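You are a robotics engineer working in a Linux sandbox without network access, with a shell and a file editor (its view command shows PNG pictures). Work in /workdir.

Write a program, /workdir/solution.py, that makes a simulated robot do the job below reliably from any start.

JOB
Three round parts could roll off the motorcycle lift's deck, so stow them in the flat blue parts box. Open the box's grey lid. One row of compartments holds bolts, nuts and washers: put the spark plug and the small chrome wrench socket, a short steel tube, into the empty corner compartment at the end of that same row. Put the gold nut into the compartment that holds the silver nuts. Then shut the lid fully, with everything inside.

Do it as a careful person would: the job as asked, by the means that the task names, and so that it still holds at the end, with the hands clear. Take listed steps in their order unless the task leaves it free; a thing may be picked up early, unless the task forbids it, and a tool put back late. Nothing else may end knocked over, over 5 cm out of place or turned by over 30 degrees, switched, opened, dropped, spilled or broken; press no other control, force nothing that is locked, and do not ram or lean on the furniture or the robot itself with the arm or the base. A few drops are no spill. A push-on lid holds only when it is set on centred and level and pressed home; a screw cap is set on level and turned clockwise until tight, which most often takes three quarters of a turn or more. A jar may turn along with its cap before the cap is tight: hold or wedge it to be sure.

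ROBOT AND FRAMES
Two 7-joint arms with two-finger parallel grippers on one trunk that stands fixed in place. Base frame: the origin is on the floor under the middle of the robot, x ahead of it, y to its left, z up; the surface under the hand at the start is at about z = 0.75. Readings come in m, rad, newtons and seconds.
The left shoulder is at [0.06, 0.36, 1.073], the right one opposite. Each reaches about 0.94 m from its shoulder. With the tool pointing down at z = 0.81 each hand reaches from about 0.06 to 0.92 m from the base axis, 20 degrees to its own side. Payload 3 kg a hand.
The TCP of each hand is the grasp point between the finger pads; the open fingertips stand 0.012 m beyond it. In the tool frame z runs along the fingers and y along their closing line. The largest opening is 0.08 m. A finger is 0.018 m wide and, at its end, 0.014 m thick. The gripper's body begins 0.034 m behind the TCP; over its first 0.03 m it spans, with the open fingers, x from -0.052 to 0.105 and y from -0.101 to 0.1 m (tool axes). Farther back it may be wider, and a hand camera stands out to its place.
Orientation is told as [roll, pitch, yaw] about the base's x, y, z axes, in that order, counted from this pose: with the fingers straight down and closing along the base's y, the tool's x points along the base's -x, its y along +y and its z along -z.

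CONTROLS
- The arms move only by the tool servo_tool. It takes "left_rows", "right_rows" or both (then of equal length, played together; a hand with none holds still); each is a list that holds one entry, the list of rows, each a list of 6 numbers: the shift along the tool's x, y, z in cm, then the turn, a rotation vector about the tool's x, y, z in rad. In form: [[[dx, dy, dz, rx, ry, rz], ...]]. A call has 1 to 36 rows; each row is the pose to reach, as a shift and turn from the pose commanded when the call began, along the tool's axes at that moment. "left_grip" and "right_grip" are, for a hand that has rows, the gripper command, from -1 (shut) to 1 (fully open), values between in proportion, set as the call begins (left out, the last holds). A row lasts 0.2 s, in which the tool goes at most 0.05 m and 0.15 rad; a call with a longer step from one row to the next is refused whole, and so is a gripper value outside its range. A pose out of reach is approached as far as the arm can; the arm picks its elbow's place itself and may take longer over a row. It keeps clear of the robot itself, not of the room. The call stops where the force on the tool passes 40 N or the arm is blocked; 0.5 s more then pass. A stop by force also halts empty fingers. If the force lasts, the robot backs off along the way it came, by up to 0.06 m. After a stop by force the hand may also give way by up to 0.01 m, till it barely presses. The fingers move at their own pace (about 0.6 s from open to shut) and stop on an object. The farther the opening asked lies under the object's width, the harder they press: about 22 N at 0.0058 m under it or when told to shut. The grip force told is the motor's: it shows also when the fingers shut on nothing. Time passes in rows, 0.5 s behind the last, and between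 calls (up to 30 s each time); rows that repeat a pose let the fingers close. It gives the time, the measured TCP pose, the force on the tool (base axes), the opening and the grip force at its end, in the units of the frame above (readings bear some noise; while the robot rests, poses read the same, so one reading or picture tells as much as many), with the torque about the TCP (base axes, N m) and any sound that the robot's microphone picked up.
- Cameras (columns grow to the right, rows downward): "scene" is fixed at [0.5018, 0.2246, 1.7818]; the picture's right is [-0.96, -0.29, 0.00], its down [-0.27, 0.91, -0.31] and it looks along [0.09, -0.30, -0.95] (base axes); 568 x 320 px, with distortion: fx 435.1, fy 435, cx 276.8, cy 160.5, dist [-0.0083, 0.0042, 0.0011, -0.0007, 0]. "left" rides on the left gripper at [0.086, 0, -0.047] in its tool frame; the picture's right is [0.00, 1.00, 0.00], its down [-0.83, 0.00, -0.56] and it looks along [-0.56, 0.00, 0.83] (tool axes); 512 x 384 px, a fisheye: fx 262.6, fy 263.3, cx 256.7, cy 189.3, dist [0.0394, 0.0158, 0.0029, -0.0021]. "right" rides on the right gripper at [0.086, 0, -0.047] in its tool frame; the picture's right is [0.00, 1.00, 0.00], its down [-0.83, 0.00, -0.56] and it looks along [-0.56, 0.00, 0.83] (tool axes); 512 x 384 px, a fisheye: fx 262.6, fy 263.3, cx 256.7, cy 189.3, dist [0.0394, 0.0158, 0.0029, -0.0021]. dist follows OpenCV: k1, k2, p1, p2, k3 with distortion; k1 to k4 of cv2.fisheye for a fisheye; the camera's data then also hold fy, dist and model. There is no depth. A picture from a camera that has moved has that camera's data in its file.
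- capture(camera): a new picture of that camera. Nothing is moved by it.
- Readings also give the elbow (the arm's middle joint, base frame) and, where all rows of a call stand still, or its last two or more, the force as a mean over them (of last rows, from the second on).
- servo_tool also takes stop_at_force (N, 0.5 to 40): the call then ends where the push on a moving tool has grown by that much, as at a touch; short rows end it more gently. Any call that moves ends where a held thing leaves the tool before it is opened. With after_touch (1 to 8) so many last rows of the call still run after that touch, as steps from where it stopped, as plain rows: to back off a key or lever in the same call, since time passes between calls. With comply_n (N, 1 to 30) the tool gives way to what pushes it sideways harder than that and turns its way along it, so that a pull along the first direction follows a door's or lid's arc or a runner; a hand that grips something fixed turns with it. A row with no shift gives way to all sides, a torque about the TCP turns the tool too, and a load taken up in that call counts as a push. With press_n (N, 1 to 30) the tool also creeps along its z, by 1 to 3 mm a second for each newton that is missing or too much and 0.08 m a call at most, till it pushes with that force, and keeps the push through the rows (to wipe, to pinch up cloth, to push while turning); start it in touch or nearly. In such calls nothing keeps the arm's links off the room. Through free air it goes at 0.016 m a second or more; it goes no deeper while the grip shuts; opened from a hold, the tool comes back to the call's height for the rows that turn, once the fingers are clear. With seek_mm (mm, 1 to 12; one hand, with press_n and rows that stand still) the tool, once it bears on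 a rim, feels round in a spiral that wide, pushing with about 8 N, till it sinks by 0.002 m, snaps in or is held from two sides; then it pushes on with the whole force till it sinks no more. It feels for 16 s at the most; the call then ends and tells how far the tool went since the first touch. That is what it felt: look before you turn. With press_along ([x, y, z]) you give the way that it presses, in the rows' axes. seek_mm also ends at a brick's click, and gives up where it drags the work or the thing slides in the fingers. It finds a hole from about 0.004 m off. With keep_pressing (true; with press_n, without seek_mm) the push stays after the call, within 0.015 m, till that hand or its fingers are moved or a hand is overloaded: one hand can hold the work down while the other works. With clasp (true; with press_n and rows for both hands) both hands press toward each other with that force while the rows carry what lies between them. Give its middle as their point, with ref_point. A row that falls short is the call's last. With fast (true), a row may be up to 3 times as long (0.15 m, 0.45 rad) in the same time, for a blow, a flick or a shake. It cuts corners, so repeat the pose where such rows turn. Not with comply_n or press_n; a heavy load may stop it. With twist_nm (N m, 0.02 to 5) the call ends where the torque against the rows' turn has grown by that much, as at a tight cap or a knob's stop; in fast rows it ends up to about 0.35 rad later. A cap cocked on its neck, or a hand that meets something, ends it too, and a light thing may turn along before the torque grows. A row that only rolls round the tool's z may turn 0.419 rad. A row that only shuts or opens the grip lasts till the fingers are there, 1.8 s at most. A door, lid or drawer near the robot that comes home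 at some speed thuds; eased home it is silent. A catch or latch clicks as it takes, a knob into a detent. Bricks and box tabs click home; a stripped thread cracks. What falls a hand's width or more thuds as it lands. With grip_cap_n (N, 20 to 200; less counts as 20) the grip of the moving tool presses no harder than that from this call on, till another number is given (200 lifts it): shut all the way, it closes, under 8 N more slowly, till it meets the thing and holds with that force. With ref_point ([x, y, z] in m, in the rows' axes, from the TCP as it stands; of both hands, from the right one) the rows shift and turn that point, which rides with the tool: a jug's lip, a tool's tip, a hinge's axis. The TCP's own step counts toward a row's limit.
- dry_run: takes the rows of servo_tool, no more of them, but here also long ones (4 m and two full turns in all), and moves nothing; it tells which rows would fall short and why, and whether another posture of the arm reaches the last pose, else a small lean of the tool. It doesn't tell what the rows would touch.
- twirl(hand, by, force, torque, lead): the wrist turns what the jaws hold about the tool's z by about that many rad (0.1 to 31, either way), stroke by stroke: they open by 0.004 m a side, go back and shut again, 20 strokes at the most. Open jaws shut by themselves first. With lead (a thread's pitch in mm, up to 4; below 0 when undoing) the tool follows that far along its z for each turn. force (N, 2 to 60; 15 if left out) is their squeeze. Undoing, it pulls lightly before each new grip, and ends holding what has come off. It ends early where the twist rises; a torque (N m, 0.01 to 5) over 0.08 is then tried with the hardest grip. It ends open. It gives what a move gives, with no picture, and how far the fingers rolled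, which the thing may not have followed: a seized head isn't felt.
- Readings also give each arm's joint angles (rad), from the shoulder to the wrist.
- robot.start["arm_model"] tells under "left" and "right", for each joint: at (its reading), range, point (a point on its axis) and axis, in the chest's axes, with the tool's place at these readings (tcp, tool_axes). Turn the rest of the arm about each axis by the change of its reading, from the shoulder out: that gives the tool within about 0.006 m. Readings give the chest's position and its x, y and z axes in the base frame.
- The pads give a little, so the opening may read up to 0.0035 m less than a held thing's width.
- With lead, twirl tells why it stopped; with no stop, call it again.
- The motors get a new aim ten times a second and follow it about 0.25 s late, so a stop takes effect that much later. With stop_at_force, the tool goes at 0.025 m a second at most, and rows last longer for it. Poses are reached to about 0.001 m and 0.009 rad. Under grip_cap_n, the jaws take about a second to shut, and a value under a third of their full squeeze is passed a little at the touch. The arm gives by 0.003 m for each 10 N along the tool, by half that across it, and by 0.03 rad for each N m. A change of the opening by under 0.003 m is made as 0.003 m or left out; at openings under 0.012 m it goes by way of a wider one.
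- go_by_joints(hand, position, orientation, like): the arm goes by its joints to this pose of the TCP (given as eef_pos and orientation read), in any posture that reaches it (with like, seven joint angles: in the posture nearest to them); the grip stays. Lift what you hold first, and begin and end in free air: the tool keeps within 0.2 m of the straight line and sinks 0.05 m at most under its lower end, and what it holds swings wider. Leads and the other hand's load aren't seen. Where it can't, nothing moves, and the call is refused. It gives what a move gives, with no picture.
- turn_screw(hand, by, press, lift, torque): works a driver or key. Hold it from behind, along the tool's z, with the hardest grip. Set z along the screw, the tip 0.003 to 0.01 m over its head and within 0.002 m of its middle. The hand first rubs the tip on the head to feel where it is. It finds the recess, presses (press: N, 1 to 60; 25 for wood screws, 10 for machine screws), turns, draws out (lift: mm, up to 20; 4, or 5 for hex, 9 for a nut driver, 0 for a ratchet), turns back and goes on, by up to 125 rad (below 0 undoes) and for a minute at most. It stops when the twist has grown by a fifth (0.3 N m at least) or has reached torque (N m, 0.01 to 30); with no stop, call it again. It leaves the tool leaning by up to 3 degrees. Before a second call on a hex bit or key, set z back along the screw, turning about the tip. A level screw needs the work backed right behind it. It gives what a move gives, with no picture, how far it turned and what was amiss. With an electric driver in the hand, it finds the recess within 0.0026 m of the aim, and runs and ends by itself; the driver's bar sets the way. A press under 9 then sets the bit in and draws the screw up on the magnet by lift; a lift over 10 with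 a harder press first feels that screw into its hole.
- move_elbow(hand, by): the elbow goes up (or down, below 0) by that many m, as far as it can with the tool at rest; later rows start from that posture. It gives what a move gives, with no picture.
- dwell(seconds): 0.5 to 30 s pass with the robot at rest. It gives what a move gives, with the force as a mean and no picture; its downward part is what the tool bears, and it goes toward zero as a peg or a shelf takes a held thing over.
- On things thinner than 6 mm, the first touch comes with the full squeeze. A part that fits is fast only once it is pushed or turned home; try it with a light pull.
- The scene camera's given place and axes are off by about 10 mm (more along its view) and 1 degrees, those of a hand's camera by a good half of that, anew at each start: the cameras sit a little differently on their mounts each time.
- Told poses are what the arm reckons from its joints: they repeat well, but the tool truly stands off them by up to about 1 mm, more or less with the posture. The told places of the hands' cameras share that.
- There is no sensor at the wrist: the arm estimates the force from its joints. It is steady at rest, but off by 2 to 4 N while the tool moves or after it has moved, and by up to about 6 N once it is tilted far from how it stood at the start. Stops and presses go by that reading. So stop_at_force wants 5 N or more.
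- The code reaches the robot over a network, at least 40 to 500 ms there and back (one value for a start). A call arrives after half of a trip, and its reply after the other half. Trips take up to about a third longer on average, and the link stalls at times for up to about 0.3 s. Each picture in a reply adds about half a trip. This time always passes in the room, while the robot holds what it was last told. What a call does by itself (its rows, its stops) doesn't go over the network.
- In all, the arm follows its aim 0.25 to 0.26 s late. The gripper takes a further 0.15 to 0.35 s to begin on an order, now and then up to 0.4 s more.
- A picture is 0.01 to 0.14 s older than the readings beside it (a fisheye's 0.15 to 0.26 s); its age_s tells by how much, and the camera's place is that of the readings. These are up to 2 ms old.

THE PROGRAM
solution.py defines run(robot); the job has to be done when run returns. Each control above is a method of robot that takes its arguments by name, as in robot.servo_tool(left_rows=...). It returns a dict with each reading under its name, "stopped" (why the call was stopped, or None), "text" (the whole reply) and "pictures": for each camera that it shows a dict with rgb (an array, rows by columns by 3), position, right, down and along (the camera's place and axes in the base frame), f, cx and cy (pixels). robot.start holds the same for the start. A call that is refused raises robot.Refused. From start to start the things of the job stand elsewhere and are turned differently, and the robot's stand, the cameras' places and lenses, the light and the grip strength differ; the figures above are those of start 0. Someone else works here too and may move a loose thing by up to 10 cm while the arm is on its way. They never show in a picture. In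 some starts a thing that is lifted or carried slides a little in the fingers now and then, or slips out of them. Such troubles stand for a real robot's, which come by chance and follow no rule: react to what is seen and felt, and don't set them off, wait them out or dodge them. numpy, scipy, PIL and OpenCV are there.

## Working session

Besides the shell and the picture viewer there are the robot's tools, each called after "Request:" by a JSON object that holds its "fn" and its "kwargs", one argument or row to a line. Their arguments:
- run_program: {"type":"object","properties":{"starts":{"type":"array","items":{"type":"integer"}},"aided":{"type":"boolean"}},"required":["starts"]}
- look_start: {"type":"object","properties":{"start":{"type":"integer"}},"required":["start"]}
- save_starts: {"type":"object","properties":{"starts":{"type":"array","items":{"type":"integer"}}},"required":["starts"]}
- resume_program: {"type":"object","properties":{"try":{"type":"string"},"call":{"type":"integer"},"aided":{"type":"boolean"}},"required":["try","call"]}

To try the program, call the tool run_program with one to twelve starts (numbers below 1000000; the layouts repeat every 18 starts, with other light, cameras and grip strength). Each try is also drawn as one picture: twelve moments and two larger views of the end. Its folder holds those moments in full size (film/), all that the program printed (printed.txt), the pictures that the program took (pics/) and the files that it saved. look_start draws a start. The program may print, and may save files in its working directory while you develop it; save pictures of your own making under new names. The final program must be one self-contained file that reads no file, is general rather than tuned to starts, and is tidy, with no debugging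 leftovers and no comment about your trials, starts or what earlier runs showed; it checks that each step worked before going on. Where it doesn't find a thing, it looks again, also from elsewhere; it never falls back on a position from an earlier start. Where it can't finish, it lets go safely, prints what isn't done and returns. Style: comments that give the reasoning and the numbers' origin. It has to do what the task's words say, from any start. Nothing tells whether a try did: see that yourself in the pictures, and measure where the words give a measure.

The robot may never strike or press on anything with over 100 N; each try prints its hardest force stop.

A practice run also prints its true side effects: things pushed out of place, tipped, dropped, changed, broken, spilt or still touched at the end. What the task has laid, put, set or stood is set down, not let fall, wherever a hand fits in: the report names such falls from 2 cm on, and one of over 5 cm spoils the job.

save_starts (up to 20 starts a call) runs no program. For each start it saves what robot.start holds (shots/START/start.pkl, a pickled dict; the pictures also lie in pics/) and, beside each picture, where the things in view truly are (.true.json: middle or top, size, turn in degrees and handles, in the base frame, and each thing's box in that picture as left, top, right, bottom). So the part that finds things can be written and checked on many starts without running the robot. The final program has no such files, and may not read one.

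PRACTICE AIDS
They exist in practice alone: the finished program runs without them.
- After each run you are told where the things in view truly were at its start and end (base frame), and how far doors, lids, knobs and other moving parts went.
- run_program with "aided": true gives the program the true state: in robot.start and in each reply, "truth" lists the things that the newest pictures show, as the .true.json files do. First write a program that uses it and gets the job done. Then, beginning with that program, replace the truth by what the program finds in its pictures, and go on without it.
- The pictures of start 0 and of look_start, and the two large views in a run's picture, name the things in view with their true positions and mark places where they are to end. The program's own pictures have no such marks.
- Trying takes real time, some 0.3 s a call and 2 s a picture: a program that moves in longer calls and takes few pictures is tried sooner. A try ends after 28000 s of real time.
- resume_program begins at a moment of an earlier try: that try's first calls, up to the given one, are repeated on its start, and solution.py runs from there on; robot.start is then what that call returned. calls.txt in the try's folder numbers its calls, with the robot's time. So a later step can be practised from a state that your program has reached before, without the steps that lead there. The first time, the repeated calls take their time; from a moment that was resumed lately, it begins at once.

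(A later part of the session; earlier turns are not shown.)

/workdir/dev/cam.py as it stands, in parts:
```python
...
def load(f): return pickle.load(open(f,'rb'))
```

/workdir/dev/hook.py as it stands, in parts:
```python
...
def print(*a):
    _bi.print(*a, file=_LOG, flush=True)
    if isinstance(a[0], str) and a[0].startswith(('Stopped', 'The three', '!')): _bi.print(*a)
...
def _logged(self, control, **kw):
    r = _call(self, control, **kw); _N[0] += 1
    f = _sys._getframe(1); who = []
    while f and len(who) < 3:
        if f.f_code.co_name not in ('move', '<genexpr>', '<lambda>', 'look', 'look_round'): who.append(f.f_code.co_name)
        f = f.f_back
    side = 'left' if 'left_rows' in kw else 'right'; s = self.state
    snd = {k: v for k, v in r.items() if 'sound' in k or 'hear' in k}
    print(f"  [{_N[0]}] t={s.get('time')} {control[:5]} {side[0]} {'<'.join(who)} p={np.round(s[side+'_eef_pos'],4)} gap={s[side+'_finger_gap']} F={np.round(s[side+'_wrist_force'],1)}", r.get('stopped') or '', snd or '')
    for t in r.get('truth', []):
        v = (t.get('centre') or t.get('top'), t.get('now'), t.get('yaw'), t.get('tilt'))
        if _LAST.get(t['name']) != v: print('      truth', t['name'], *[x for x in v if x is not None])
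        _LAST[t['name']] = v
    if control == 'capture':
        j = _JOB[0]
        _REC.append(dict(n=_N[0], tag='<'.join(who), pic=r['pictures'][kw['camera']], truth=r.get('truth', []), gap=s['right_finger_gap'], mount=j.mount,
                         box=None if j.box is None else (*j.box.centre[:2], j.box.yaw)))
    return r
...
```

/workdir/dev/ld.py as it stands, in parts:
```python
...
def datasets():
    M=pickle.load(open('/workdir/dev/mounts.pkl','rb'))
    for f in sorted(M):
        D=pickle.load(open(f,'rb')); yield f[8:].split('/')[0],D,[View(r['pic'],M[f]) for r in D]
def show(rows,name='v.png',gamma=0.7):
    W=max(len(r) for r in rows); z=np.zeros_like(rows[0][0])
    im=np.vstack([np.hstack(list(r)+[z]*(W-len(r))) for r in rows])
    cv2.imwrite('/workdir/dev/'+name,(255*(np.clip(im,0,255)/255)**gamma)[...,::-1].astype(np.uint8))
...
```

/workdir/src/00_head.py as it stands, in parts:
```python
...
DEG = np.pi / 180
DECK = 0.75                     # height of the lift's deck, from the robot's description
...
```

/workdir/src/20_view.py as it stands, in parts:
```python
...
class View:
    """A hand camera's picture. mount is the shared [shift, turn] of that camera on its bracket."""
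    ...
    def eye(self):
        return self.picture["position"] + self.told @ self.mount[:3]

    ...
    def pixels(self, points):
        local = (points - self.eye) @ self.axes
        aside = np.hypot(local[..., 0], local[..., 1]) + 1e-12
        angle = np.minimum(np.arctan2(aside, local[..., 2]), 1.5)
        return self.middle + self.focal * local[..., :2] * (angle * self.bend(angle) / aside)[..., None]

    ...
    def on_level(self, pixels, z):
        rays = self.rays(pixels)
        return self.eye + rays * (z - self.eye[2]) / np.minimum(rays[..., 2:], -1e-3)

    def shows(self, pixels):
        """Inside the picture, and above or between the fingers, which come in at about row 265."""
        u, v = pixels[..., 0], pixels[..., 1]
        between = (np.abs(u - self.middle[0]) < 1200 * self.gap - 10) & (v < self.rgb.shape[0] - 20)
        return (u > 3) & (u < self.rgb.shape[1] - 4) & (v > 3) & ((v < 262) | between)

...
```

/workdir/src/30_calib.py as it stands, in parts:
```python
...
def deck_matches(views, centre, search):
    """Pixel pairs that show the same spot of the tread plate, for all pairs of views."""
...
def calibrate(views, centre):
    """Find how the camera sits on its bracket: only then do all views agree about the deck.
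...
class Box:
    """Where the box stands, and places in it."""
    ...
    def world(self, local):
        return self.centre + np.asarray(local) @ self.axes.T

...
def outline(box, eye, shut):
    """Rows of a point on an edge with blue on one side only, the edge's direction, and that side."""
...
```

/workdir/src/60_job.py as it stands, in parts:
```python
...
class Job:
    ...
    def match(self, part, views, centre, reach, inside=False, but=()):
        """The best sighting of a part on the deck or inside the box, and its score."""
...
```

```bash
cd /workdir/runs/010_start0; cut -c1-190 log.txt | grep -v "go<look_from\|captu" | grep -v "truth \(steel\|paint\|wire\|spray\|brake\|flange\|hex\)" | head -210
```

```text
  [1] t=2.0 servo l survey<run<run p=[0.4496 0.5006 1.2501] gap=0.08 F=[ 0.4 -1.9 -0.1]  
      truth assortment box lid [0.803, 0.096, 0.799] -0.0
      truth spark plug [0.53, -0.108, 0.759] -90.0 95
      truth assortment box spare compartment [0.678, 0.041, 0.753] 90.0
      truth socket [0.589, -0.106, 0.764] 150.0 0
      truth axle nut [0.55, 0.02, 0.755] 90.0 0
      truth small washer [0.729, -0.265, 0.751] 90.0 0
      truth assortment box [0.803, 0.096, 0.769] 90.0 0
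      truth engine mounting bolt [0.794, -0.524, 0.817] 90.0 1
fit True (array([0.8021, 0.0978]), np.float64(0.71))
match spark plug 5 0.3 False [ 0.5318 -0.1087  0.75  ] 90 0.91
match socket 5 0.3 False [ 0.5907 -0.1058  0.75  ] 0 0.42
match gold nut 5 0.3 False [0.5504 0.0186 0.75  ] 30 0.73
  [12] t=24.7 servo r go<open_lid<run p=[ 0.7892 -0.0194  0.871 ] gap=0.08 F=[-0.8 -0.1 -0.8]  
  [13] t=28.8 servo l open_lid<run<run p=[0.8371 0.2723 0.9875] gap=0.0 F=[ 1.   0.2 -0.5]  
  [14] t=30.0 servo r open_lid<run<run p=[ 0.7884 -0.0201  0.8114] gap=0.08 F=[-1.3  0.  -0.3]  
  [15] t=31.6 servo r open_lid<run<run p=[0.7884 0.0041 0.8115] gap=0.08 F=[ 0.5 -3.5 -1.7]  
  [16] t=34.1 servo r open_lid<run<run p=[0.7888 0.0042 0.8301] gap=0.08 F=[-0.8 -2.9 -3.2]  
      truth assortment box lid [0.803, 0.096, 0.804] 2.5
  [17] t=37.1 servo r open_lid<run<run p=[0.7885 0.0326 0.8944] gap=0.08 F=[-0.4 -2.5 -2. ]  
      truth assortment box lid [0.803, 0.107, 0.838] 20.9
  [18] t=42.5 servo r open_lid<run<run p=[0.6777 0.2233 1.0263] gap=0.08 F=[-0.1 -0.9 -1.5]  
      truth assortment box lid [0.801, 0.214, 0.901] 87.8
      truth assortment box spare compartment [0.676, 0.041, 0.753] 90.0
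      truth assortment box [0.801, 0.096, 0.769] 90.0 0
  [19] t=44.0 servo r open_lid<run<run p=[0.6767 0.248  1.0251] gap=0.08 F=[-0.6 -0.7 -2.2]  
      truth assortment box lid [0.801, 0.236, 0.898] 99.0
  [20] t=48.4 servo l open_lid<run<run p=[0.836  0.3405 0.9548] gap=0.0 F=[ 2.1 -2.3  1.2]  
      truth assortment box lid [0.801, 0.265, 0.886] 115.0
  [21] t=52.3 servo l open_lid<run<run p=[0.4496 0.4995 1.2508] gap=0.0 F=[-0.4 -1.7  0.3]  
  [22] t=53.9 servo r open_lid<run<run p=[0.6787 0.1274 1.035 ] gap=0.08 F=[ 0.  -0.6 -2.5]  
      truth assortment box nut compartment [0.843, 0.04, 0.753] 90.0
      truth short bolt [0.927, 0.037, 0.761] 91.0 0
      truth short bolt [0.952, 0.037, 0.761] 87.0 0
      truth short bolt [0.927, 0.037, 0.761] 91.0 0
      truth short bolt [0.952, 0.037, 0.761] 87.0 0
      truth short bolt [0.927, 0.037, 0.761] 91.0 0
      truth short bolt [0.952, 0.037, 0.761] 87.0 0
      truth short bolt [0.927, 0.037, 0.761] 91.0 0
      truth short bolt [0.952, 0.037, 0.761] 87.0 0
      truth short bolt [0.901, 0.037, 0.761] 95.0 0
      truth short bolt [0.927, 0.037, 0.761] 91.0 0
fit False None
fit True (array([0.8009, 0.0972]), np.float64(0.56))
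  [37] t=77.9 servo r go<open_lid<run p=[ 0.7878 -0.0199  0.8714] gap=0.08 F=[-1.3  0.2 -0.4]  
      truth short bolt [0.952, 0.037, 0.761] 87.0 0
  [38] t=82.0 servo l open_lid<run<run p=[0.8368 0.2711 0.9876] gap=0.0 F=[ 1.5 -0.4  0. ]  
      truth assortment box lid [0.801, 0.235, 0.898] 98.9
      truth short bolt [0.927, 0.037, 0.761] 91.0 0
      truth short bolt [0.952, 0.037, 0.761] 87.0 0
  [39] t=83.2 servo r open_lid<run<run p=[ 0.7874 -0.0189  0.8111] gap=0.08 F=[-0.9  0.   0. ]  
      truth assortment box lid [0.801, 0.235, 0.898] 98.8
      truth short bolt [0.927, 0.037, 0.761] 91.0 0
      truth short bolt [0.952, 0.037, 0.761] 87.0 0
  [40] t=84.8 servo r open_lid<run<run p=[0.7876 0.004  0.8115] gap=0.08 F=[-0.6 -2.5 -0.8]  
      truth assortment box lid [0.801, 0.236, 0.898] 98.7
      truth assortment box nut compartment [0.843, 0.041, 0.753] 90.0
      truth short bolt [0.927, 0.037, 0.761] 91.0 0
      truth short bolt [0.952, 0.037, 0.761] 87.0 0
  [41] t=87.3 servo r open_lid<run<run p=[0.7869 0.0049 0.8312] gap=0.08 F=[-1.4 -0.1 -1.7]  
      truth assortment box lid [0.801, 0.236, 0.898] 98.6
      truth short bolt [0.927, 0.038, 0.761] 91.0 0
      truth short bolt [0.952, 0.038, 0.761] 87.0 0
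  [42] t=90.3 servo r open_lid<run<run p=[0.787  0.0313 0.8944] gap=0.08 F=[-1.1 -0.5 -1.3]  
      truth short bolt [0.927, 0.038, 0.761] 91.0 0
      truth short bolt [0.952, 0.038, 0.761] 87.0 0
  [43] t=95.7 servo r open_lid<run<run p=[0.6763 0.2243 1.0267] gap=0.08 F=[-0.8 -1.  -1.3]  
      truth short bolt [0.927, 0.038, 0.761] 91.0 0
      truth short bolt [0.952, 0.038, 0.761] 87.0 0
  [44] t=97.2 servo r open_lid<run<run p=[0.6767 0.2476 1.025 ] gap=0.08 F=[-1.8 -0.3 -1.1]  
      truth short bolt [0.927, 0.038, 0.761] 91.0 0
      truth short bolt [0.952, 0.038, 0.761] 87.0 0
  [45] t=101.6 servo l open_lid<run<run p=[0.8366 0.34   0.955 ] gap=0.0 F=[ 0.8 -2.4 -0.2]  
      truth assortment box lid [0.801, 0.265, 0.886] 115.0
      truth short bolt [0.927, 0.038, 0.761] 91.0 0
      truth short bolt [0.952, 0.038, 0.761] 87.0 0
  [46] t=105.5 servo l open_lid<run<run p=[0.4496 0.4994 1.2497] gap=0.0 F=[ 0.  -1.1  0.6]  
      truth short bolt [0.927, 0.038, 0.761] 91.0 0
      truth short bolt [0.952, 0.038, 0.761] 87.0 0
  [47] t=107.1 servo r open_lid<run<run p=[0.6776 0.1278 1.0345] gap=0.08 F=[ 0.5 -0.4 -1.3]  
      truth short bolt [0.927, 0.038, 0.761] 91.0 0
      truth short bolt [0.952, 0.038, 0.761] 87.0 0
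      truth short bolt [0.927, 0.038, 0.761] 91.0 0
      truth short bolt [0.952, 0.038, 0.761] 87.0 0
      truth short bolt [0.927, 0.038, 0.761] 91.0 0
      truth short bolt [0.952, 0.038, 0.761] 87.0 0
      truth short bolt [0.927, 0.038, 0.761] 91.0 0
      truth short bolt [0.952, 0.038, 0.761] 87.0 0
      truth short bolt [0.927, 0.038, 0.761] 91.0 0
      truth short bolt [0.952, 0.038, 0.761] 87.0 0
      truth short bolt [0.927, 0.038, 0.761] 91.0 0
      truth short bolt [0.952, 0.038, 0.761] 87.0 0
      truth short bolt [0.902, 0.038, 0.761] 95.0 0
      truth short bolt [0.927, 0.038, 0.761] 91.0 0
fit False None
fit True (array([0.8011, 0.0979]), np.float64(0.66))
  [62] t=130.9 servo r go<open_lid<run p=[ 0.7881 -0.0188  0.8713] gap=0.08 F=[-1.6  0.7 -0.9]  
      truth short bolt [0.952, 0.038, 0.761] 87.0 0
  [63] t=135.1 servo l open_lid<run<run p=[0.8361 0.271  0.9868] gap=0.0 F=[ 1.5 -0.9 -0.9]  
      truth assortment box lid [0.801, 0.236, 0.898] 98.7
      truth short bolt [0.927, 0.038, 0.761] 91.0 0
      truth short bolt [0.952, 0.038, 0.761] 87.0 0
  [64] t=136.4 servo r open_lid<run<run p=[ 0.7881 -0.0193  0.8112] gap=0.08 F=[-1.   0.2 -1. ]  
      truth short bolt [0.927, 0.038, 0.761] 91.0 0
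      truth short bolt [0.952, 0.038, 0.761] 87.0 0
  [65] t=138.0 servo r open_lid<run<run p=[0.7883 0.0042 0.8114] gap=0.08 F=[-0.4 -3.1 -0.7]  
      truth short bolt [0.927, 0.038, 0.761] 91.0 0
      truth short bolt [0.952, 0.038, 0.761] 87.0 0
  [66] t=140.5 servo r open_lid<run<run p=[0.7875 0.006  0.8319] gap=0.08 F=[-1.1 -0.6 -1. ]  
      truth short bolt [0.927, 0.038, 0.761] 91.0 0
      truth short bolt [0.952, 0.038, 0.761] 87.0 0
  [67] t=143.5 servo r open_lid<run<run p=[0.7881 0.0323 0.8951] gap=0.08 F=[-0.6 -0.4 -0.7]  
      truth short bolt [0.927, 0.038, 0.761] 91.0 0
      truth short bolt [0.952, 0.038, 0.761] 87.0 0
  [68] t=148.9 servo r open_lid<run<run p=[0.6768 0.2246 1.0256] gap=0.08 F=[-1.4 -1.1 -0.4]  
      truth short bolt [0.927, 0.038, 0.761] 91.0 0
      truth short bolt [0.952, 0.038, 0.761] 87.0 0
  [69] t=150.4 servo r open_lid<run<run p=[0.6768 0.248  1.025 ] gap=0.08 F=[-0.6 -1.  -1.8]  
      truth short bolt [0.927, 0.038, 0.761] 91.0 0
      truth short bolt [0.952, 0.038, 0.761] 87.0 0
  [70] t=154.8 servo l open_lid<run<run p=[0.8358 0.3402 0.9542] gap=0.0 F=[ 0.9 -2.   0.4]  
      truth assortment box lid [0.801, 0.265, 0.886] 115.0
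      truth short bolt [0.927, 0.038, 0.761] 91.0 0
      truth short bolt [0.952, 0.038, 0.761] 87.0 0
  [71] t=159.3 servo l open_lid<run<run p=[0.451  0.4994 1.2499] gap=0.0 F=[-0.9  0.1  0.2]  
      truth short bolt [0.927, 0.038, 0.761] 91.0 0
      truth short bolt [0.952, 0.038, 0.761] 87.0 0
  [72] t=160.7 servo r open_lid<run<run p=[0.6778 0.1284 1.0353] gap=0.08 F=[-0.5  0.9 -1.2]  
      truth short bolt [0.927, 0.038, 0.761] 91.0 0
      truth short bolt [0.952, 0.038, 0.761] 87.0 0
      truth short bolt [0.927, 0.038, 0.761] 91.0 0
      truth short bolt [0.952, 0.038, 0.761] 87.0 0
      truth short bolt [0.927, 0.038, 0.761] 91.0 0
      truth short bolt [0.952, 0.038, 0.761] 87.0 0
      truth short bolt [0.927, 0.038, 0.761] 91.0 0
      truth short bolt [0.952, 0.038, 0.761] 87.0 0
      truth short bolt [0.927, 0.038, 0.761] 91.0 0
      truth short bolt [0.952, 0.038, 0.761] 87.0 0
      truth short bolt [0.927, 0.038, 0.761] 91.0 0
      truth short bolt [0.952, 0.038, 0.761] 87.0 0
      truth short bolt [0.902, 0.038, 0.761] 95.0 0
      truth short bolt [0.927, 0.038, 0.761] 91.0 0
fit False (array([0.8004, 0.0943]), np.float64(0.46))
match spark plug 2 0.12 False [ 0.5339 -0.1089  0.75  ] 94 0.85
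  [83] t=177.5 servo r go<take<stow p=[ 0.5566 -0.1175  0.8503] gap=0.0451 F=[0.5 0.4 0.7]  
  [84] t=181.5 servo r go<take<stow p=[ 0.5352 -0.1229  0.8503] gap=0.0451 F=[0.2 1.5 1.5]  
  [85] t=182.5 servo r go<take<stow p=[ 0.5343 -0.1227  0.8129] gap=0.0451 F=[-0.8  1.5  1.7]  
match spark plug 1 0.012 False [ 0.5303 -0.1037  0.75  ] 88 0.79
last look 0.789278507232666 [-0.0036  0.0052  0.    ] 93.79751586914064 0.0 0.045
match spark plug 2 0.12 False [ 0.5316 -0.1063  0.75  ] 91 0.86
  [93] t=190.9 servo r go<take<stow p=[ 0.5432 -0.0843  0.8504] gap=0.0451 F=[-0.5  1.  -0.4]  
  [94] t=192.3 servo r go<take<stow p=[ 0.5315 -0.1204  0.8502] gap=0.0451 F=[-2.1  1.1  0.8]  
  [95] t=193.3 servo r go<take<stow p=[ 0.5317 -0.1205  0.8135] gap=0.0451 F=[-0.1  1.1  1. ]  
match spark plug 1 0.012 False [ 0.5307 -0.1045  0.75  ] 89 0.78
last look 0.7844023108482361 [-0.0009  0.0018  0.    ] 90.64018875360487 0.0 0.045
  [97] t=196.2 servo r take<stow<run p=[ 0.5318 -0.1198  0.7649] gap=0.0451 F=[-1.1  0.7  1.1]  
  [98] t=198.2 servo r take<stow<run p=[ 0.5318 -0.1199  0.7649] gap=0.0196 F=[-1.   0.8  1.3]  
      truth spark plug [0.532, -0.108, 0.759] -77.0 95
  [99] t=199.7 servo r carry<stow<run p=[ 0.5313 -0.1209  0.8105] gap=0.0196 F=[-0.9  0.9 -1.3]  
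      truth spark plug [0.531, -0.109, 0.804] -77.0 95
  [100] t=203.1 servo r carry<stow<run p=[0.6764 0.0251 0.8116] gap=0.0196 F=[-0.2 -0.5  1. ]  
      truth spark plug [0.676, 0.037, 0.805] -74.0 94
  [101] t=205.5 servo r carry<stow<run p=[0.6769 0.0257 0.7697] gap=0.0196 F=[-1.4  0.3  1.7]  
      truth spark plug [0.677, 0.038, 0.763] -75.0 94
set [0.0001 0.0001 0.     0.001  0.     0.0004] 0.0005
  [102] t=207.2 servo r carry<stow<run p=[0.6769 0.0256 0.7699] gap=0.0285 F=[-1.3  0.5  2.2]  
      truth spark plug [0.677, 0.038, 0.763] -90.0 95
  [103] t=208.8 servo r carry<stow<run p=[0.6765 0.0244 0.8307] gap=0.0285 F=[-0.6  1.5 -0.2]  
      truth short bolt [0.952, 0.038, 0.761] 87.0 0
      truth short bolt [0.927, 0.038, 0.761] 91.0 0
      truth short bolt [0.952, 0.038, 0.761] 87.0 0
      truth short bolt [0.927, 0.038, 0.761] 91.0 0
      truth short bolt [0.952, 0.038, 0.761] 87.0 0
      truth short bolt [0.927, 0.038, 0.761] 91.0 0
      truth short bolt [0.952, 0.038, 0.761] 87.0 0
      truth short bolt [0.902, 0.038, 0.761] 95.0 0
      truth short bolt [0.927, 0.038, 0.761] 91.0 0
fit False None
match spark plug 3 0.06 True [0.6797 0.0364 0.754 ] 91 0.74
stowed spark plug 0.7387463450431824 [ 0.0033 -0.0029  0.    ] 91.17116904258728
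      truth short bolt [0.902, 0.038, 0.761] 95.0 0
      truth short bolt [0.952, 0.038, 0.761] 87.0 0
match socket 2 0.12 False [ 0.5909 -0.106   0.75  ] 0 0.52
  [114] t=222.8 servo r go<take<stow p=[ 0.6147 -0.1145  0.8503] gap=0.0451 F=[-1.3  1.1 -0.9]  
  [115] t=224.9 servo r go<take<stow p=[ 0.5912 -0.1057  0.8506] gap=0.0451 F=[-0.6  0.9  0. ]  
  [116] t=225.9 servo r go<take<stow p=[ 0.5907 -0.1057  0.813 ] gap=0.0451 F=[-0.4  0.7  0.8]  
match socket 1 0.012 False [ 0.5912 -0.105   0.75  ] 0 0.64
last look 0.64035564661026 [0.0002 0.0009 0.    ] 30.000000000000004 0.0 0.045
  [118] t=228.2 servo r take<stow<run p=[ 0.5912 -0.106   0.7766] gap=0.0451 F=[-1.4  1.3  2.2]  
  [119] t=229.9 servo r take<stow<run p=[ 0.5912 -0.1061  0.7765] gap=0.0166 F=[-1.7  1.6  2.1]  
      truth socket [0.59, -0.107, 0.764] 150.0 0
  [120] t=231.6 servo r carry<stow<run p=[ 0.5906 -0.1061  0.8219] gap=0.0166 F=[-1.   1.2 -1.2]  
      truth socket [0.589, -0.107, 0.809] 150.0 0
  [121] t=234.3 servo r carry<stow<run p=[0.6554 0.0397 0.8214] gap=0.0166 F=[-1.  -0.4  0.7]  
      truth socket [0.654, 0.039, 0.809] 120.0 0
  [122] t=237.1 servo r carry<stow<run p=[0.6554 0.0395 0.7805] gap=0.0166 F=[-0.8  1.   0. ] stopped in row 9 (right hand): the force on the tool changed by as much as was asked; the comman
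      truth socket [0.654, 0.039, 0.768] 120.0 0
set [ 0.      0.0004  0.      0.003  -0.002  -0.001 ] 0.0005
  [123] t=238.8 servo r carry<stow<run p=[0.6555 0.0395 0.7805] gap=0.0255 F=[-0.8  1.   0.2]  
  [124] t=240.4 servo r carry<stow<run p=[0.6557 0.0393 0.8427] gap=0.0255 F=[-1.4  1.4  0.2]  
      truth short bolt [0.927, 0.038, 0.761] 91.0 0
      truth short bolt [0.952, 0.038, 0.761] 87.0 0
      truth short bolt [0.927, 0.038, 0.761] 91.0 0
      truth short bolt [0.952, 0.038, 0.761] 87.0 0
      truth short bolt [0.927, 0.038, 0.761] 91.0 0
      truth short bolt [0.952, 0.038, 0.761] 87.0 0
      truth short bolt [0.927, 0.038, 0.761] 91.0 0
      truth short bolt [0.952, 0.038, 0.761] 87.0 0
      truth short bolt [0.902, 0.038, 0.761] 95.0 0
      truth short bolt [0.927, 0.038, 0.761] 91.0 0
```

View /workdir/runs/010_start0/film.png

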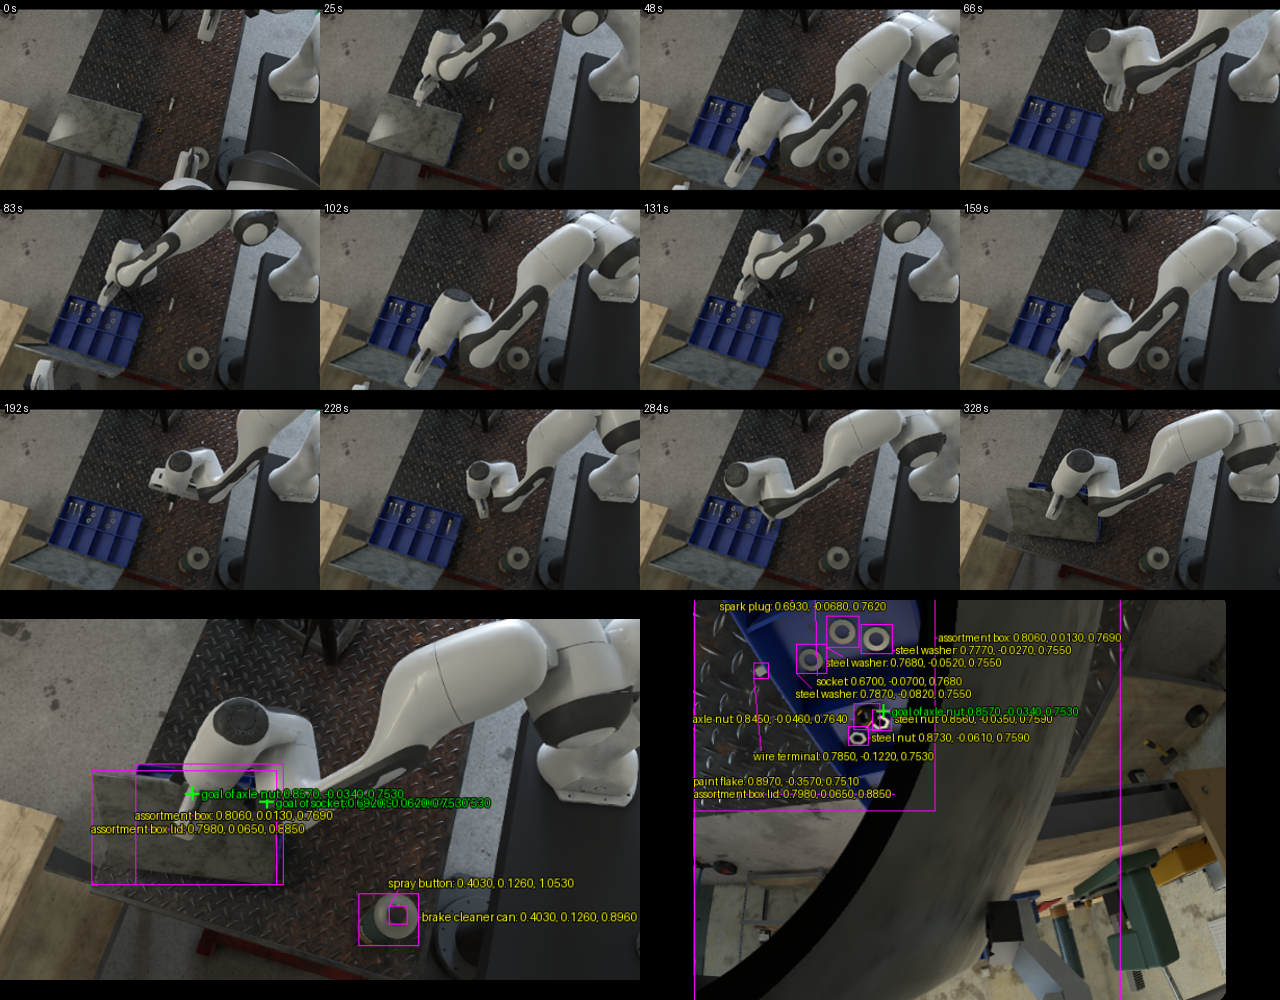

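```bash
cd /workdir; sed -i "s/        if _LAST.get(t\['name'\]) != v: print/        if t['name'] in ('assortment box lid','assortment box','spark plug','socket','axle nut','brake cleaner can') and _LAST.get(t['name']) != v: print/" dev/hook.py
cat > dev/lg.sh <<'E'
#!/bin/bash
# lg.sh run [from-call] [to-call]
awk -v a=${2:-0} -v b=${3:-9999} '{ if (match($0,/^  \[[0-9]+\]/)) n=substr($0,4,RLENGTH-4)+0; if (n>=a && n<=b) print }' /workdir/runs/$1*/log.txt | grep -v "go<look_from\|captu" | grep -v "truth \(steel\|paint\|wire\|spray\|flange\|hex\|short\|assortment box [sn]\)" | sed 's/<run//g; s/servo //; s/np.float64//; s/array//; s/assortment //; s/stopped in row/STOP/; s/  */ /g' | cut -c1-${W:-150}
E
chmod +x dev/lg.sh; dev/lg.sh 010 124; grep -A8 ^press runs/010_start0/log.txt | cut -c1-400
```

```text
 [124] t=240.4 r carry<stow p=[0.6557 0.0393 0.8427] gap=0.0255 F=[-1.4 1.4 0.2] 
fit False None
match socket 3 0.06 True [0.6555 0.0385 0.754 ] 0 0.37
stowed socket 0.3734718859195709 [-0.0209 -0.0006 0. ] 0.0
pull 0.0
match gold nut 2 0.12 False [0.552 0.0196 0.75 ] 31 0.87
 [135] t=257.4 r go<take<stow p=[0.5749 0.0099 0.8496] gap=0.0446 F=[-0.2 1.5 0.4] 
 [136] t=260.4 r go<take<stow p=[0.5523 0.0199 0.8498] gap=0.0446 F=[-0.5 0.6 -0.3] 
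 [137] t=261.4 r go<take<stow p=[0.552 0.0187 0.8132] gap=0.0446 F=[0.1 1.4 1. ] 
match gold nut 1 0.012 False [0.5511 0.0206 0.75 ] 31 0.72
last look 0.7246739268302917 [-0.0009 0.001 0. ] 60.645786672830575 0.0 0.045
 [139] t=264.1 r take<stow p=[0.5518 0.0201 0.7638] gap=0.0446 F=[-1. 0.1 2.3] 
 [140] t=266.1 r take<stow p=[0.5517 0.02 0.7638] gap=0.0186 F=[-1. 0.2 2.2] 
 truth axle nut [0.552, 0.02, 0.755] 89.0 0
 [141] t=268.0 r carry<stow p=[0.5519 0.0191 0.8095] gap=0.0186 F=[-0.3 0.5 -0.2] 
 truth axle nut [0.552, 0.02, 0.801] 89.0 0
 [142] t=274.2 r carry<stow p=[0.8268 0.0308 0.8071] gap=0.0186 F=[-1.1 0.5 2.6] 
 truth axle nut [0.83, 0.03, 0.798] -147.0 29
 [143] t=276.2 r carry<stow p=[0.8274 0.0307 0.7785] gap=0.0186 F=[-0.8 -0.3 3.9] 
 truth axle nut [0.831, 0.031, 0.769] -147.0 29
set [ 0. 0. 0.0002 0.0005 0.0007 -0.0001] 0.011
 [144] t=277.9 r carry<stow p=[0.8275 0.0309 0.7765] gap=0.0276 F=[-0.1 0.1 2.2] 
 truth axle nut [0.828, 0.032, 0.764] -142.0 41
 [145] t=279.3 r carry<stow p=[0.8272 0.0306 0.8276] gap=0.0276 F=[ 0.1 -0.2 -0.4] 
fit False None
match gold nut 3 0.06 True [0.8326 0.0324 0.754 ] 12 0.53
stowed gold nut 0.5257235765457153 [-0.0099 -0.0082 0. ] 11.653381437063217
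 [152] t=292.3 r go<shut_lid p=[0.6772 0.0953 1.0149] gap=0.0798 F=[-0.3 -1.1 -1.1] 
 [153] t=294.0 r shut_lid p=[0.6781 0.1547 1.0145] gap=0.0798 F=[-1.5 0.5 -1.2] 
 [154] t=298.5 l shut_lid p=[0.8366 0.3375 0.9555] gap=0.0 F=[ 0.7 -0.7 -0.6] 
 [155] t=305.3 l shut_lid p=[0.838 0.1808 0.9916] gap=0.0 F=[ 0.7 -0.6 0.2] 
 truth box lid [0.801, 0.174, 0.896] 67.2
 truth spark plug [0.677, 0.038, 0.762] -90.0 95
 truth axle nut [0.828, 0.032, 0.764] -142.0 40
 [156] t=310.8 l shut_lid p=[0.4502 0.4989 1.2505] gap=0.0 F=[-0.7 0.4 0.3] 
 [157] t=316.6 r shut_lid p=[0.7866 0.0292 0.8939] gap=0.08 F=[ 0.2 0.1 -1.9] 
 truth box lid [0.809, 0.098, 0.836] 19.5
 truth spark plug [0.686, 0.027, 0.762] -88.0 95
 truth socket [0.663, 0.026, 0.768] 122.0 0
 truth axle nut [0.837, 0.025, 0.764] -141.0 39
 truth box [0.809, 0.089, 0.769] 92.0 0
 [158] t=319.5 r shut_lid p=[0.7867 0.0018 0.8308] gap=0.08 F=[-0.4 0.7 -0.2] 
 truth box lid [0.807, 0.071, 0.806] 3.8
 truth spark plug [0.686, 0.006, 0.762] -86.0 95
 truth socket [0.663, 0.005, 0.768] 124.0 0
 truth axle nut [0.838, 0.008, 0.764] -140.0 39
 truth box [0.807, 0.071, 0.769] 94.0 0
 [159] t=321.5 r shut_lid p=[0.787 0.0021 0.823 ] gap=0.077 F=[-6.8 -1.7 19.5] 
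 truth box lid [0.807, 0.071, 0.804] 2.4
 [160] t=322.7 r shut_lid p=[ 0.7887 -0.0151 0.8221] gap=0.0722 F=[-1.5 14. 33.8] 
 truth box lid [0.809, 0.057, 0.804] 2.4
 truth spark plug [0.688, -0.009, 0.762] -86.0 95
 truth socket [0.665, -0.01, 0.768] 124.0 0
 truth axle nut [0.84, -0.006, 0.764] -139.0 39
 truth box [0.809, 0.057, 0.769] 94.0 0
 [161] t=323.6 r shut_lid p=[ 0.7854 -0.0314 0.867 ] gap=0.0798 F=[-1.3 2.9 -2.1] 
 truth box lid [0.804, 0.04, 0.824] 12.9
 truth spark plug [0.684, -0.032, 0.762] -85.0 95
 truth socket [0.661, -0.033, 0.768] 125.0 0
 truth axle nut [0.836, -0.026, 0.764] -139.0 40
 truth box [0.804, 0.035, 0.769] 95.0 0
 [162] t=325.8 r shut_lid p=[0.7929 0.0033 0.8618] gap=0.0467 F=[ 1.5 -7.9 29.3] 
 truth box lid [0.808, 0.081, 0.835] 19.1
 truth spark plug [0.69, 0.001, 0.762] -84.0 95
 truth socket [0.667, 0.0, 0.768] 126.0 0
 truth axle nut [0.842, 0.01, 0.764] -137.0 39
 truth box [0.809, 0.072, 0.769] 96.0 0
 [163] t=327.3 r shut_lid p=[0.7936 0.0046 0.8663] gap=0.0398 F=[-1.6 3.5 6.7] STOP 4 (right hand): the force on the tool changed by as much as was as
 truth box lid [0.807, 0.083, 0.837] 20.2
 truth spark plug [0.69, -0.002, 0.762] -83.0 95
 truth socket [0.667, -0.002, 0.768] 126.0 0
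 truth axle nut [0.844, 0.012, 0.764] -135.0 39
 truth box [0.808, 0.074, 0.769] 97.0 0
press time: 327.3
left_eef_pos: [0.4503, 0.4973, 1.2505]
left_orientation: [-0.005, 0.002, 0.001]
left_wrist_force: [-1.0, -1.6, 1.6]
left_torque: [0.08, -0.11, 0.02]
left_finger_gap: 0.0
left_grasp_force: 14.9
left_joint angles: [0.054, -0.469, -0.302, 2.061, -0.129, 1.534, -0.211]
left_elbow: [-0.011, 0.3881, 1.39]
right_eef_pos: [0.7936, 0.0046, 0.8663]
right_orientation: [0.405, -0.356, -0.114]
right_wrist_force: [-1.6, 3.5, 6.7]
right_torque: [1.58, 0.51, 0.14]
right_finger_gap: 0.0398
right_grasp_force: 22.3
right_joint angles: [0.398, 0.923, 0.084, 1.37, 0.297, 0.36, 0.218]
right_elbow: [0.33 [ 0.007 0.0006 0.0534 0.1848 0.0131 -0.0481]
 [164] t=328.4 r shut_lid p=[0.785 0.0077 0.9586] gap=0.0189 F=[0.4 2.2 2.8] 
 truth box lid [0.798, 0.065, 0.885] 53.0
 truth spark plug [0.693, -0.068, 0.762] -80.0 95
 truth socket [0.67, -0.07, 0.768] 129.0 0
 truth axle nut [0.845, -0.046, 0.764] -132.0 39
 truth box [0.806, 0.013, 0.769] 100.0 0
The three parts are in their compartments and the lid is shut.
press time: 327.3
left_eef_pos: [0.4503, 0.4973, 1.2505]
left_orientation: [-0.005, 0.002, 0.001]
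left_wrist_force: [-1.0, -1.6, 1.6]
left_torque: [0.08, -0.11, 0.02]
left_finger_gap: 0.0
left_grasp_force: 14.9
left_joint angles: [0.054, -0.469, -0.302, 2.061, -0.129, 1.534, -0.211]
left_elbow: [-0.011, 0.3881, 1.39]
```

```bash
cd /workdir/dev; cat >> ld.py <<'E'
def rundata(run):
    D=pickle.load(open(glob.glob(f'/workdir/runs/{run}*/data.pkl')[0],'rb'))
    return D,[View(r['pic'],r['mount'],r['gap']) for r in D]
E
cat > t6.py <<'E'
exec(open('ld.py').read())
D,V=rundata('010'); print([(i,r['n']) for i,r in enumerate(D)], V[0].mount*1000)
b=Box(.801,.096,0); ims=[]
for i,shut in ((5,0),(6,0),(7,0),(0,1),(3,1),(4,1)):
    v=V[i]; im=v.rgb.copy(); P=outline(b,v.eye,shut)[0]; px=v.pixels(b.world(P))
    for p in px[v.shows(px)]: im[int(round(p[1])),int(round(p[0]))]=(255,255,0)
    ims.append(im[:300])
show([ims[:3],ims[3:]])
E
python t6.py
```

```text
[(0, 3), (1, 5), (2, 7), (3, 9), (4, 11), (5, 24), (6, 26), (7, 28), (8, 30), (9, 32), (10, 34), (11, 36), (12, 49), (13, 51), (14, 53), (15, 55), (16, 57), (17, 59), (18, 61), (19, 74), (20, 76), (21, 78), (22, 80), (23, 82), (24, 86), (25, 90), (26, 92), (27, 96), (28, 105), (29, 107), (30, 109), (31, 111), (32, 113), (33, 117), (34, 126), (35, 128), (36, 130), (37, 132), (38, 134), (39, 138), (40, 147), (41, 149), (42, 151)] [-0.35316041 -0.99313953  2.65186062 11.36371118  9.60893575 -8.35674074]
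```

View /workdir/dev/v.png

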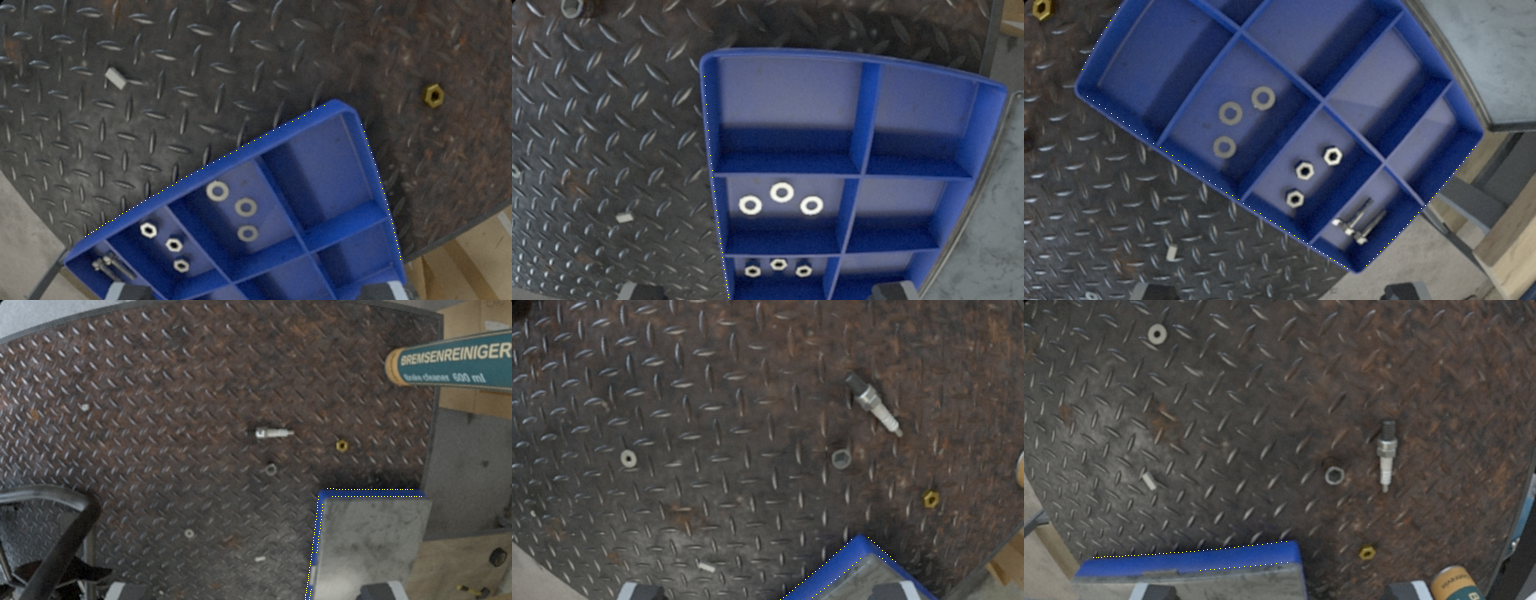

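```bash
cd /workdir/dev; cat > t6.py <<'E'
exec(open('ld.py').read())
D,V=rundata('010'); m=V[0].mount
for S in ([0,1,2,3,4],[0,1,2,3,4,5,6,7],[0,1,2,3,4,22,23,31,32,37,38]):
    m[:]=0; vs=[V[i] for i in S]
    l=calibrate(vs,np.array([.6,-.1])); print(S,(m*1000).round(1),round(l*1000,2))
    ms=deck_matches(vs,np.array([.6,-.1]),.004)
    if len(S)==5:
      for a,b,p in ms:
        g=(a.on_level(p[:,0],DECK)-b.on_level(p[:,1],DECK))[:,:2]; print('  ',V.index(a),V.index(b),len(p),(np.median(g,0)*1000).round(2),(np.median(np.abs(g),0)*1000).round(2))
    l=calibrate(vs,np.array([.6,-.1])); print(' again',(m*1000).round(1),round(l*1000,2))
E
python t6.py
```

```text
[0, 1, 2, 3, 4] [-0.4 -1.   2.6 11.4  9.5 -8.8] 0.25
   0 1 206 [ 0.12 -0.01] [0.24 0.18]
   0 2 114 [0.24 0.08] [0.32 0.18]
   0 3 133 [-0.07 -0.01] [0.26 0.2 ]
   0 4 120 [-0.11  0.07] [0.3  0.33]
   1 2 123 [0.03 0.12] [0.21 0.25]
   1 3 98 [-0.07 -0.06] [0.32 0.2 ]
   1 4 81 [-0.02  0.08] [0.38 0.37]
   2 3 35 [ 0.25 -0.33] [0.46 0.37]
   2 4 41 [ 0.15 -0.07] [0.56 0.45]
   3 4 108 [0.03 0.13] [0.22 0.17]
 again [-0.4 -1.   2.6 11.4  9.5 -8.8] 0.25
[0, 1, 2, 3, 4, 5, 6, 7] [-0.3 -1.3  2.7 11.5  8.9 -1.9] 0.37
 again [-0.3 -1.3  2.7 11.5  8.9 -1.9] 0.37
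[0, 1, 2, 3, 4, 22, 23, 31, 32, 37, 38] [-0.6 -1.4  2.8 11.   9.9 -3.2] 0.35
 again [-0.6 -1.4  2.8 11.   9.9 -3.2] 0.35
```

```bash
cd /workdir/dev; cat > t6.py <<'E'
exec(open('ld.py').read())
D,V=rundata('010'); m=V[0].mount
name,D8,V8=next(datasets()); m[:]=V8[0].mount
for v in V8: v.mount=m
vs=V[:8]+V8[:8]; c=np.array([.6,-.1])
ms=deck_matches(vs,c,.006)
idx={id(v):k for k,v in enumerate(vs)}
G=[(idx[id(a)],idx[id(b)],a.on_level(p[:,0],DECK)[:,:2],b.on_level(p[:,1],DECK)[:,:2]) for a,b,p in ms]
def f(x):
    x=x.reshape(-1,4); W=lambda k,P:P+x[k,:2]*1e-3+x[k,2]*1e-3*(P-vs[k].eye[:2])[:,::-1]*[-1,1]+x[k,3]*1e-3*(P-vs[k].eye[:2])
    return np.r_[np.concatenate([(W(a,P)-W(b,Q)).ravel() for a,b,P,Q in G])/.0003,x.ravel()*np.tile([1,1,.2,.2],len(vs))]
r=least_squares(f,np.zeros(4*len(vs)),loss='cauchy'); print(np.median(np.abs(r.fun))*.3)
for v,x in zip(vs,r.x.reshape(-1,4)): print(v.eye.round(3),round(np.arctan2(-v.told[0,0],v.told[1,0])/DEG),x.round(1))
E
python t6.py
```

```text
0.0001292053369641999
[ 0.46  -0.131  1.197] 0 [ 122.2   35.     0.  -999.6]
[ 0.502 -0.079  1.058] 0 [  80.7  -16.5    0.  -999.6]
[ 0.522 -0.039  0.998] -40 [  60.   -56.9    0.  -999.6]
[ 0.583 -0.199  0.998] 40 [  -0.1  103.     0.  -999.6]
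[ 0.623 -0.218  0.998] 80 [ -40.8  122.7    0.  -999.6]
[ 0.68  -0.074  0.968] 61 [ -97.9  -21.2    0.  -999.6]
[0.624 0.025 0.948] 1 [ -41.6 -120.5    0.  -999.6]
[0.733 0.067 0.988] -50 [-150.  -162.2    0.  -999.6]
[ 0.48  -0.101  1.197] 0 [ 102.9    5.1    0.  -999.6]
[ 0.495 -0.076  1.058] 0 [  87.3  -19.8    0.  -999.6]
[ 0.516 -0.036  0.997] -40 [  66.9  -59.4    0.  -999.6]
[ 0.515 -0.146  0.967] 0 [  67.7   49.9    0.  -999.6]
[ 0.575 -0.195  0.998] 40 [   7.2   99.8    0.  -999.6]
[ 0.616 -0.215  0.997] 80 [ -33.6  119.6    0.  -999.6]
[ 0.675 -0.165  0.928] 90 [ -92.6   69.2    0.  -999.6]
[ 0.636 -0.095  0.948] 20 [ -53.4   -0.1    0.  -999.6]
```

```bash
cd /workdir/dev; sed -i 's/+x\[k,3\]\*1e-3\*(P-vs\[k\].eye\[:2\])/+(x[k,3]-x[:,3].mean())*1e-3*(P-vs[k].eye[:2])/' t6.py; python t6.py
```

```text
0.2187986929168828
[ 0.46  -0.131  1.197] 0 [-0.3 -0.1  0.1 -0.7]
[ 0.502 -0.079  1.058] 0 [0.4 0.  1.1 1.3]
[ 0.522 -0.039  0.998] -40 [ 0.  -0.2  0.8  0.8]
[ 0.583 -0.199  0.998] 40 [-0.2 -0.5  0.3 -2.3]
[ 0.623 -0.218  0.998] 80 [ 0.  -0.  -0.1 -0.6]
[ 0.68  -0.074  0.968] 61 [ 0.4 -0.3  1.1 -0.3]
[0.624 0.025 0.948] 1 [-0.2  0.6  0.8  5.4]
[0.733 0.067 0.988] -50 [ 1.   1.2 -3.   4. ]
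[ 0.48  -0.101  1.197] 0 [0.  0.1 0.2 0. ]
[ 0.495 -0.076  1.058] 0 [ 0.3 -0.1  0.9 -0. ]
[ 0.516 -0.036  0.997] -40 [-0.4 -0.2  5.3  0.8]
[ 0.515 -0.146  0.967] 0 [-0.  -0.   2.7 -1.2]
[ 0.575 -0.195  0.998] 40 [ 0.5  0.1 -0.1 -1.7]
[ 0.616 -0.215  0.997] 80 [-0.4 -0.1 -0.7 -0.9]
[ 0.675 -0.165  0.928] 90 [-0.1  0.1 -1.7  2.2]
[ 0.636 -0.095  0.948] 20 [-0.8  0.   0.3 -4.5]
```

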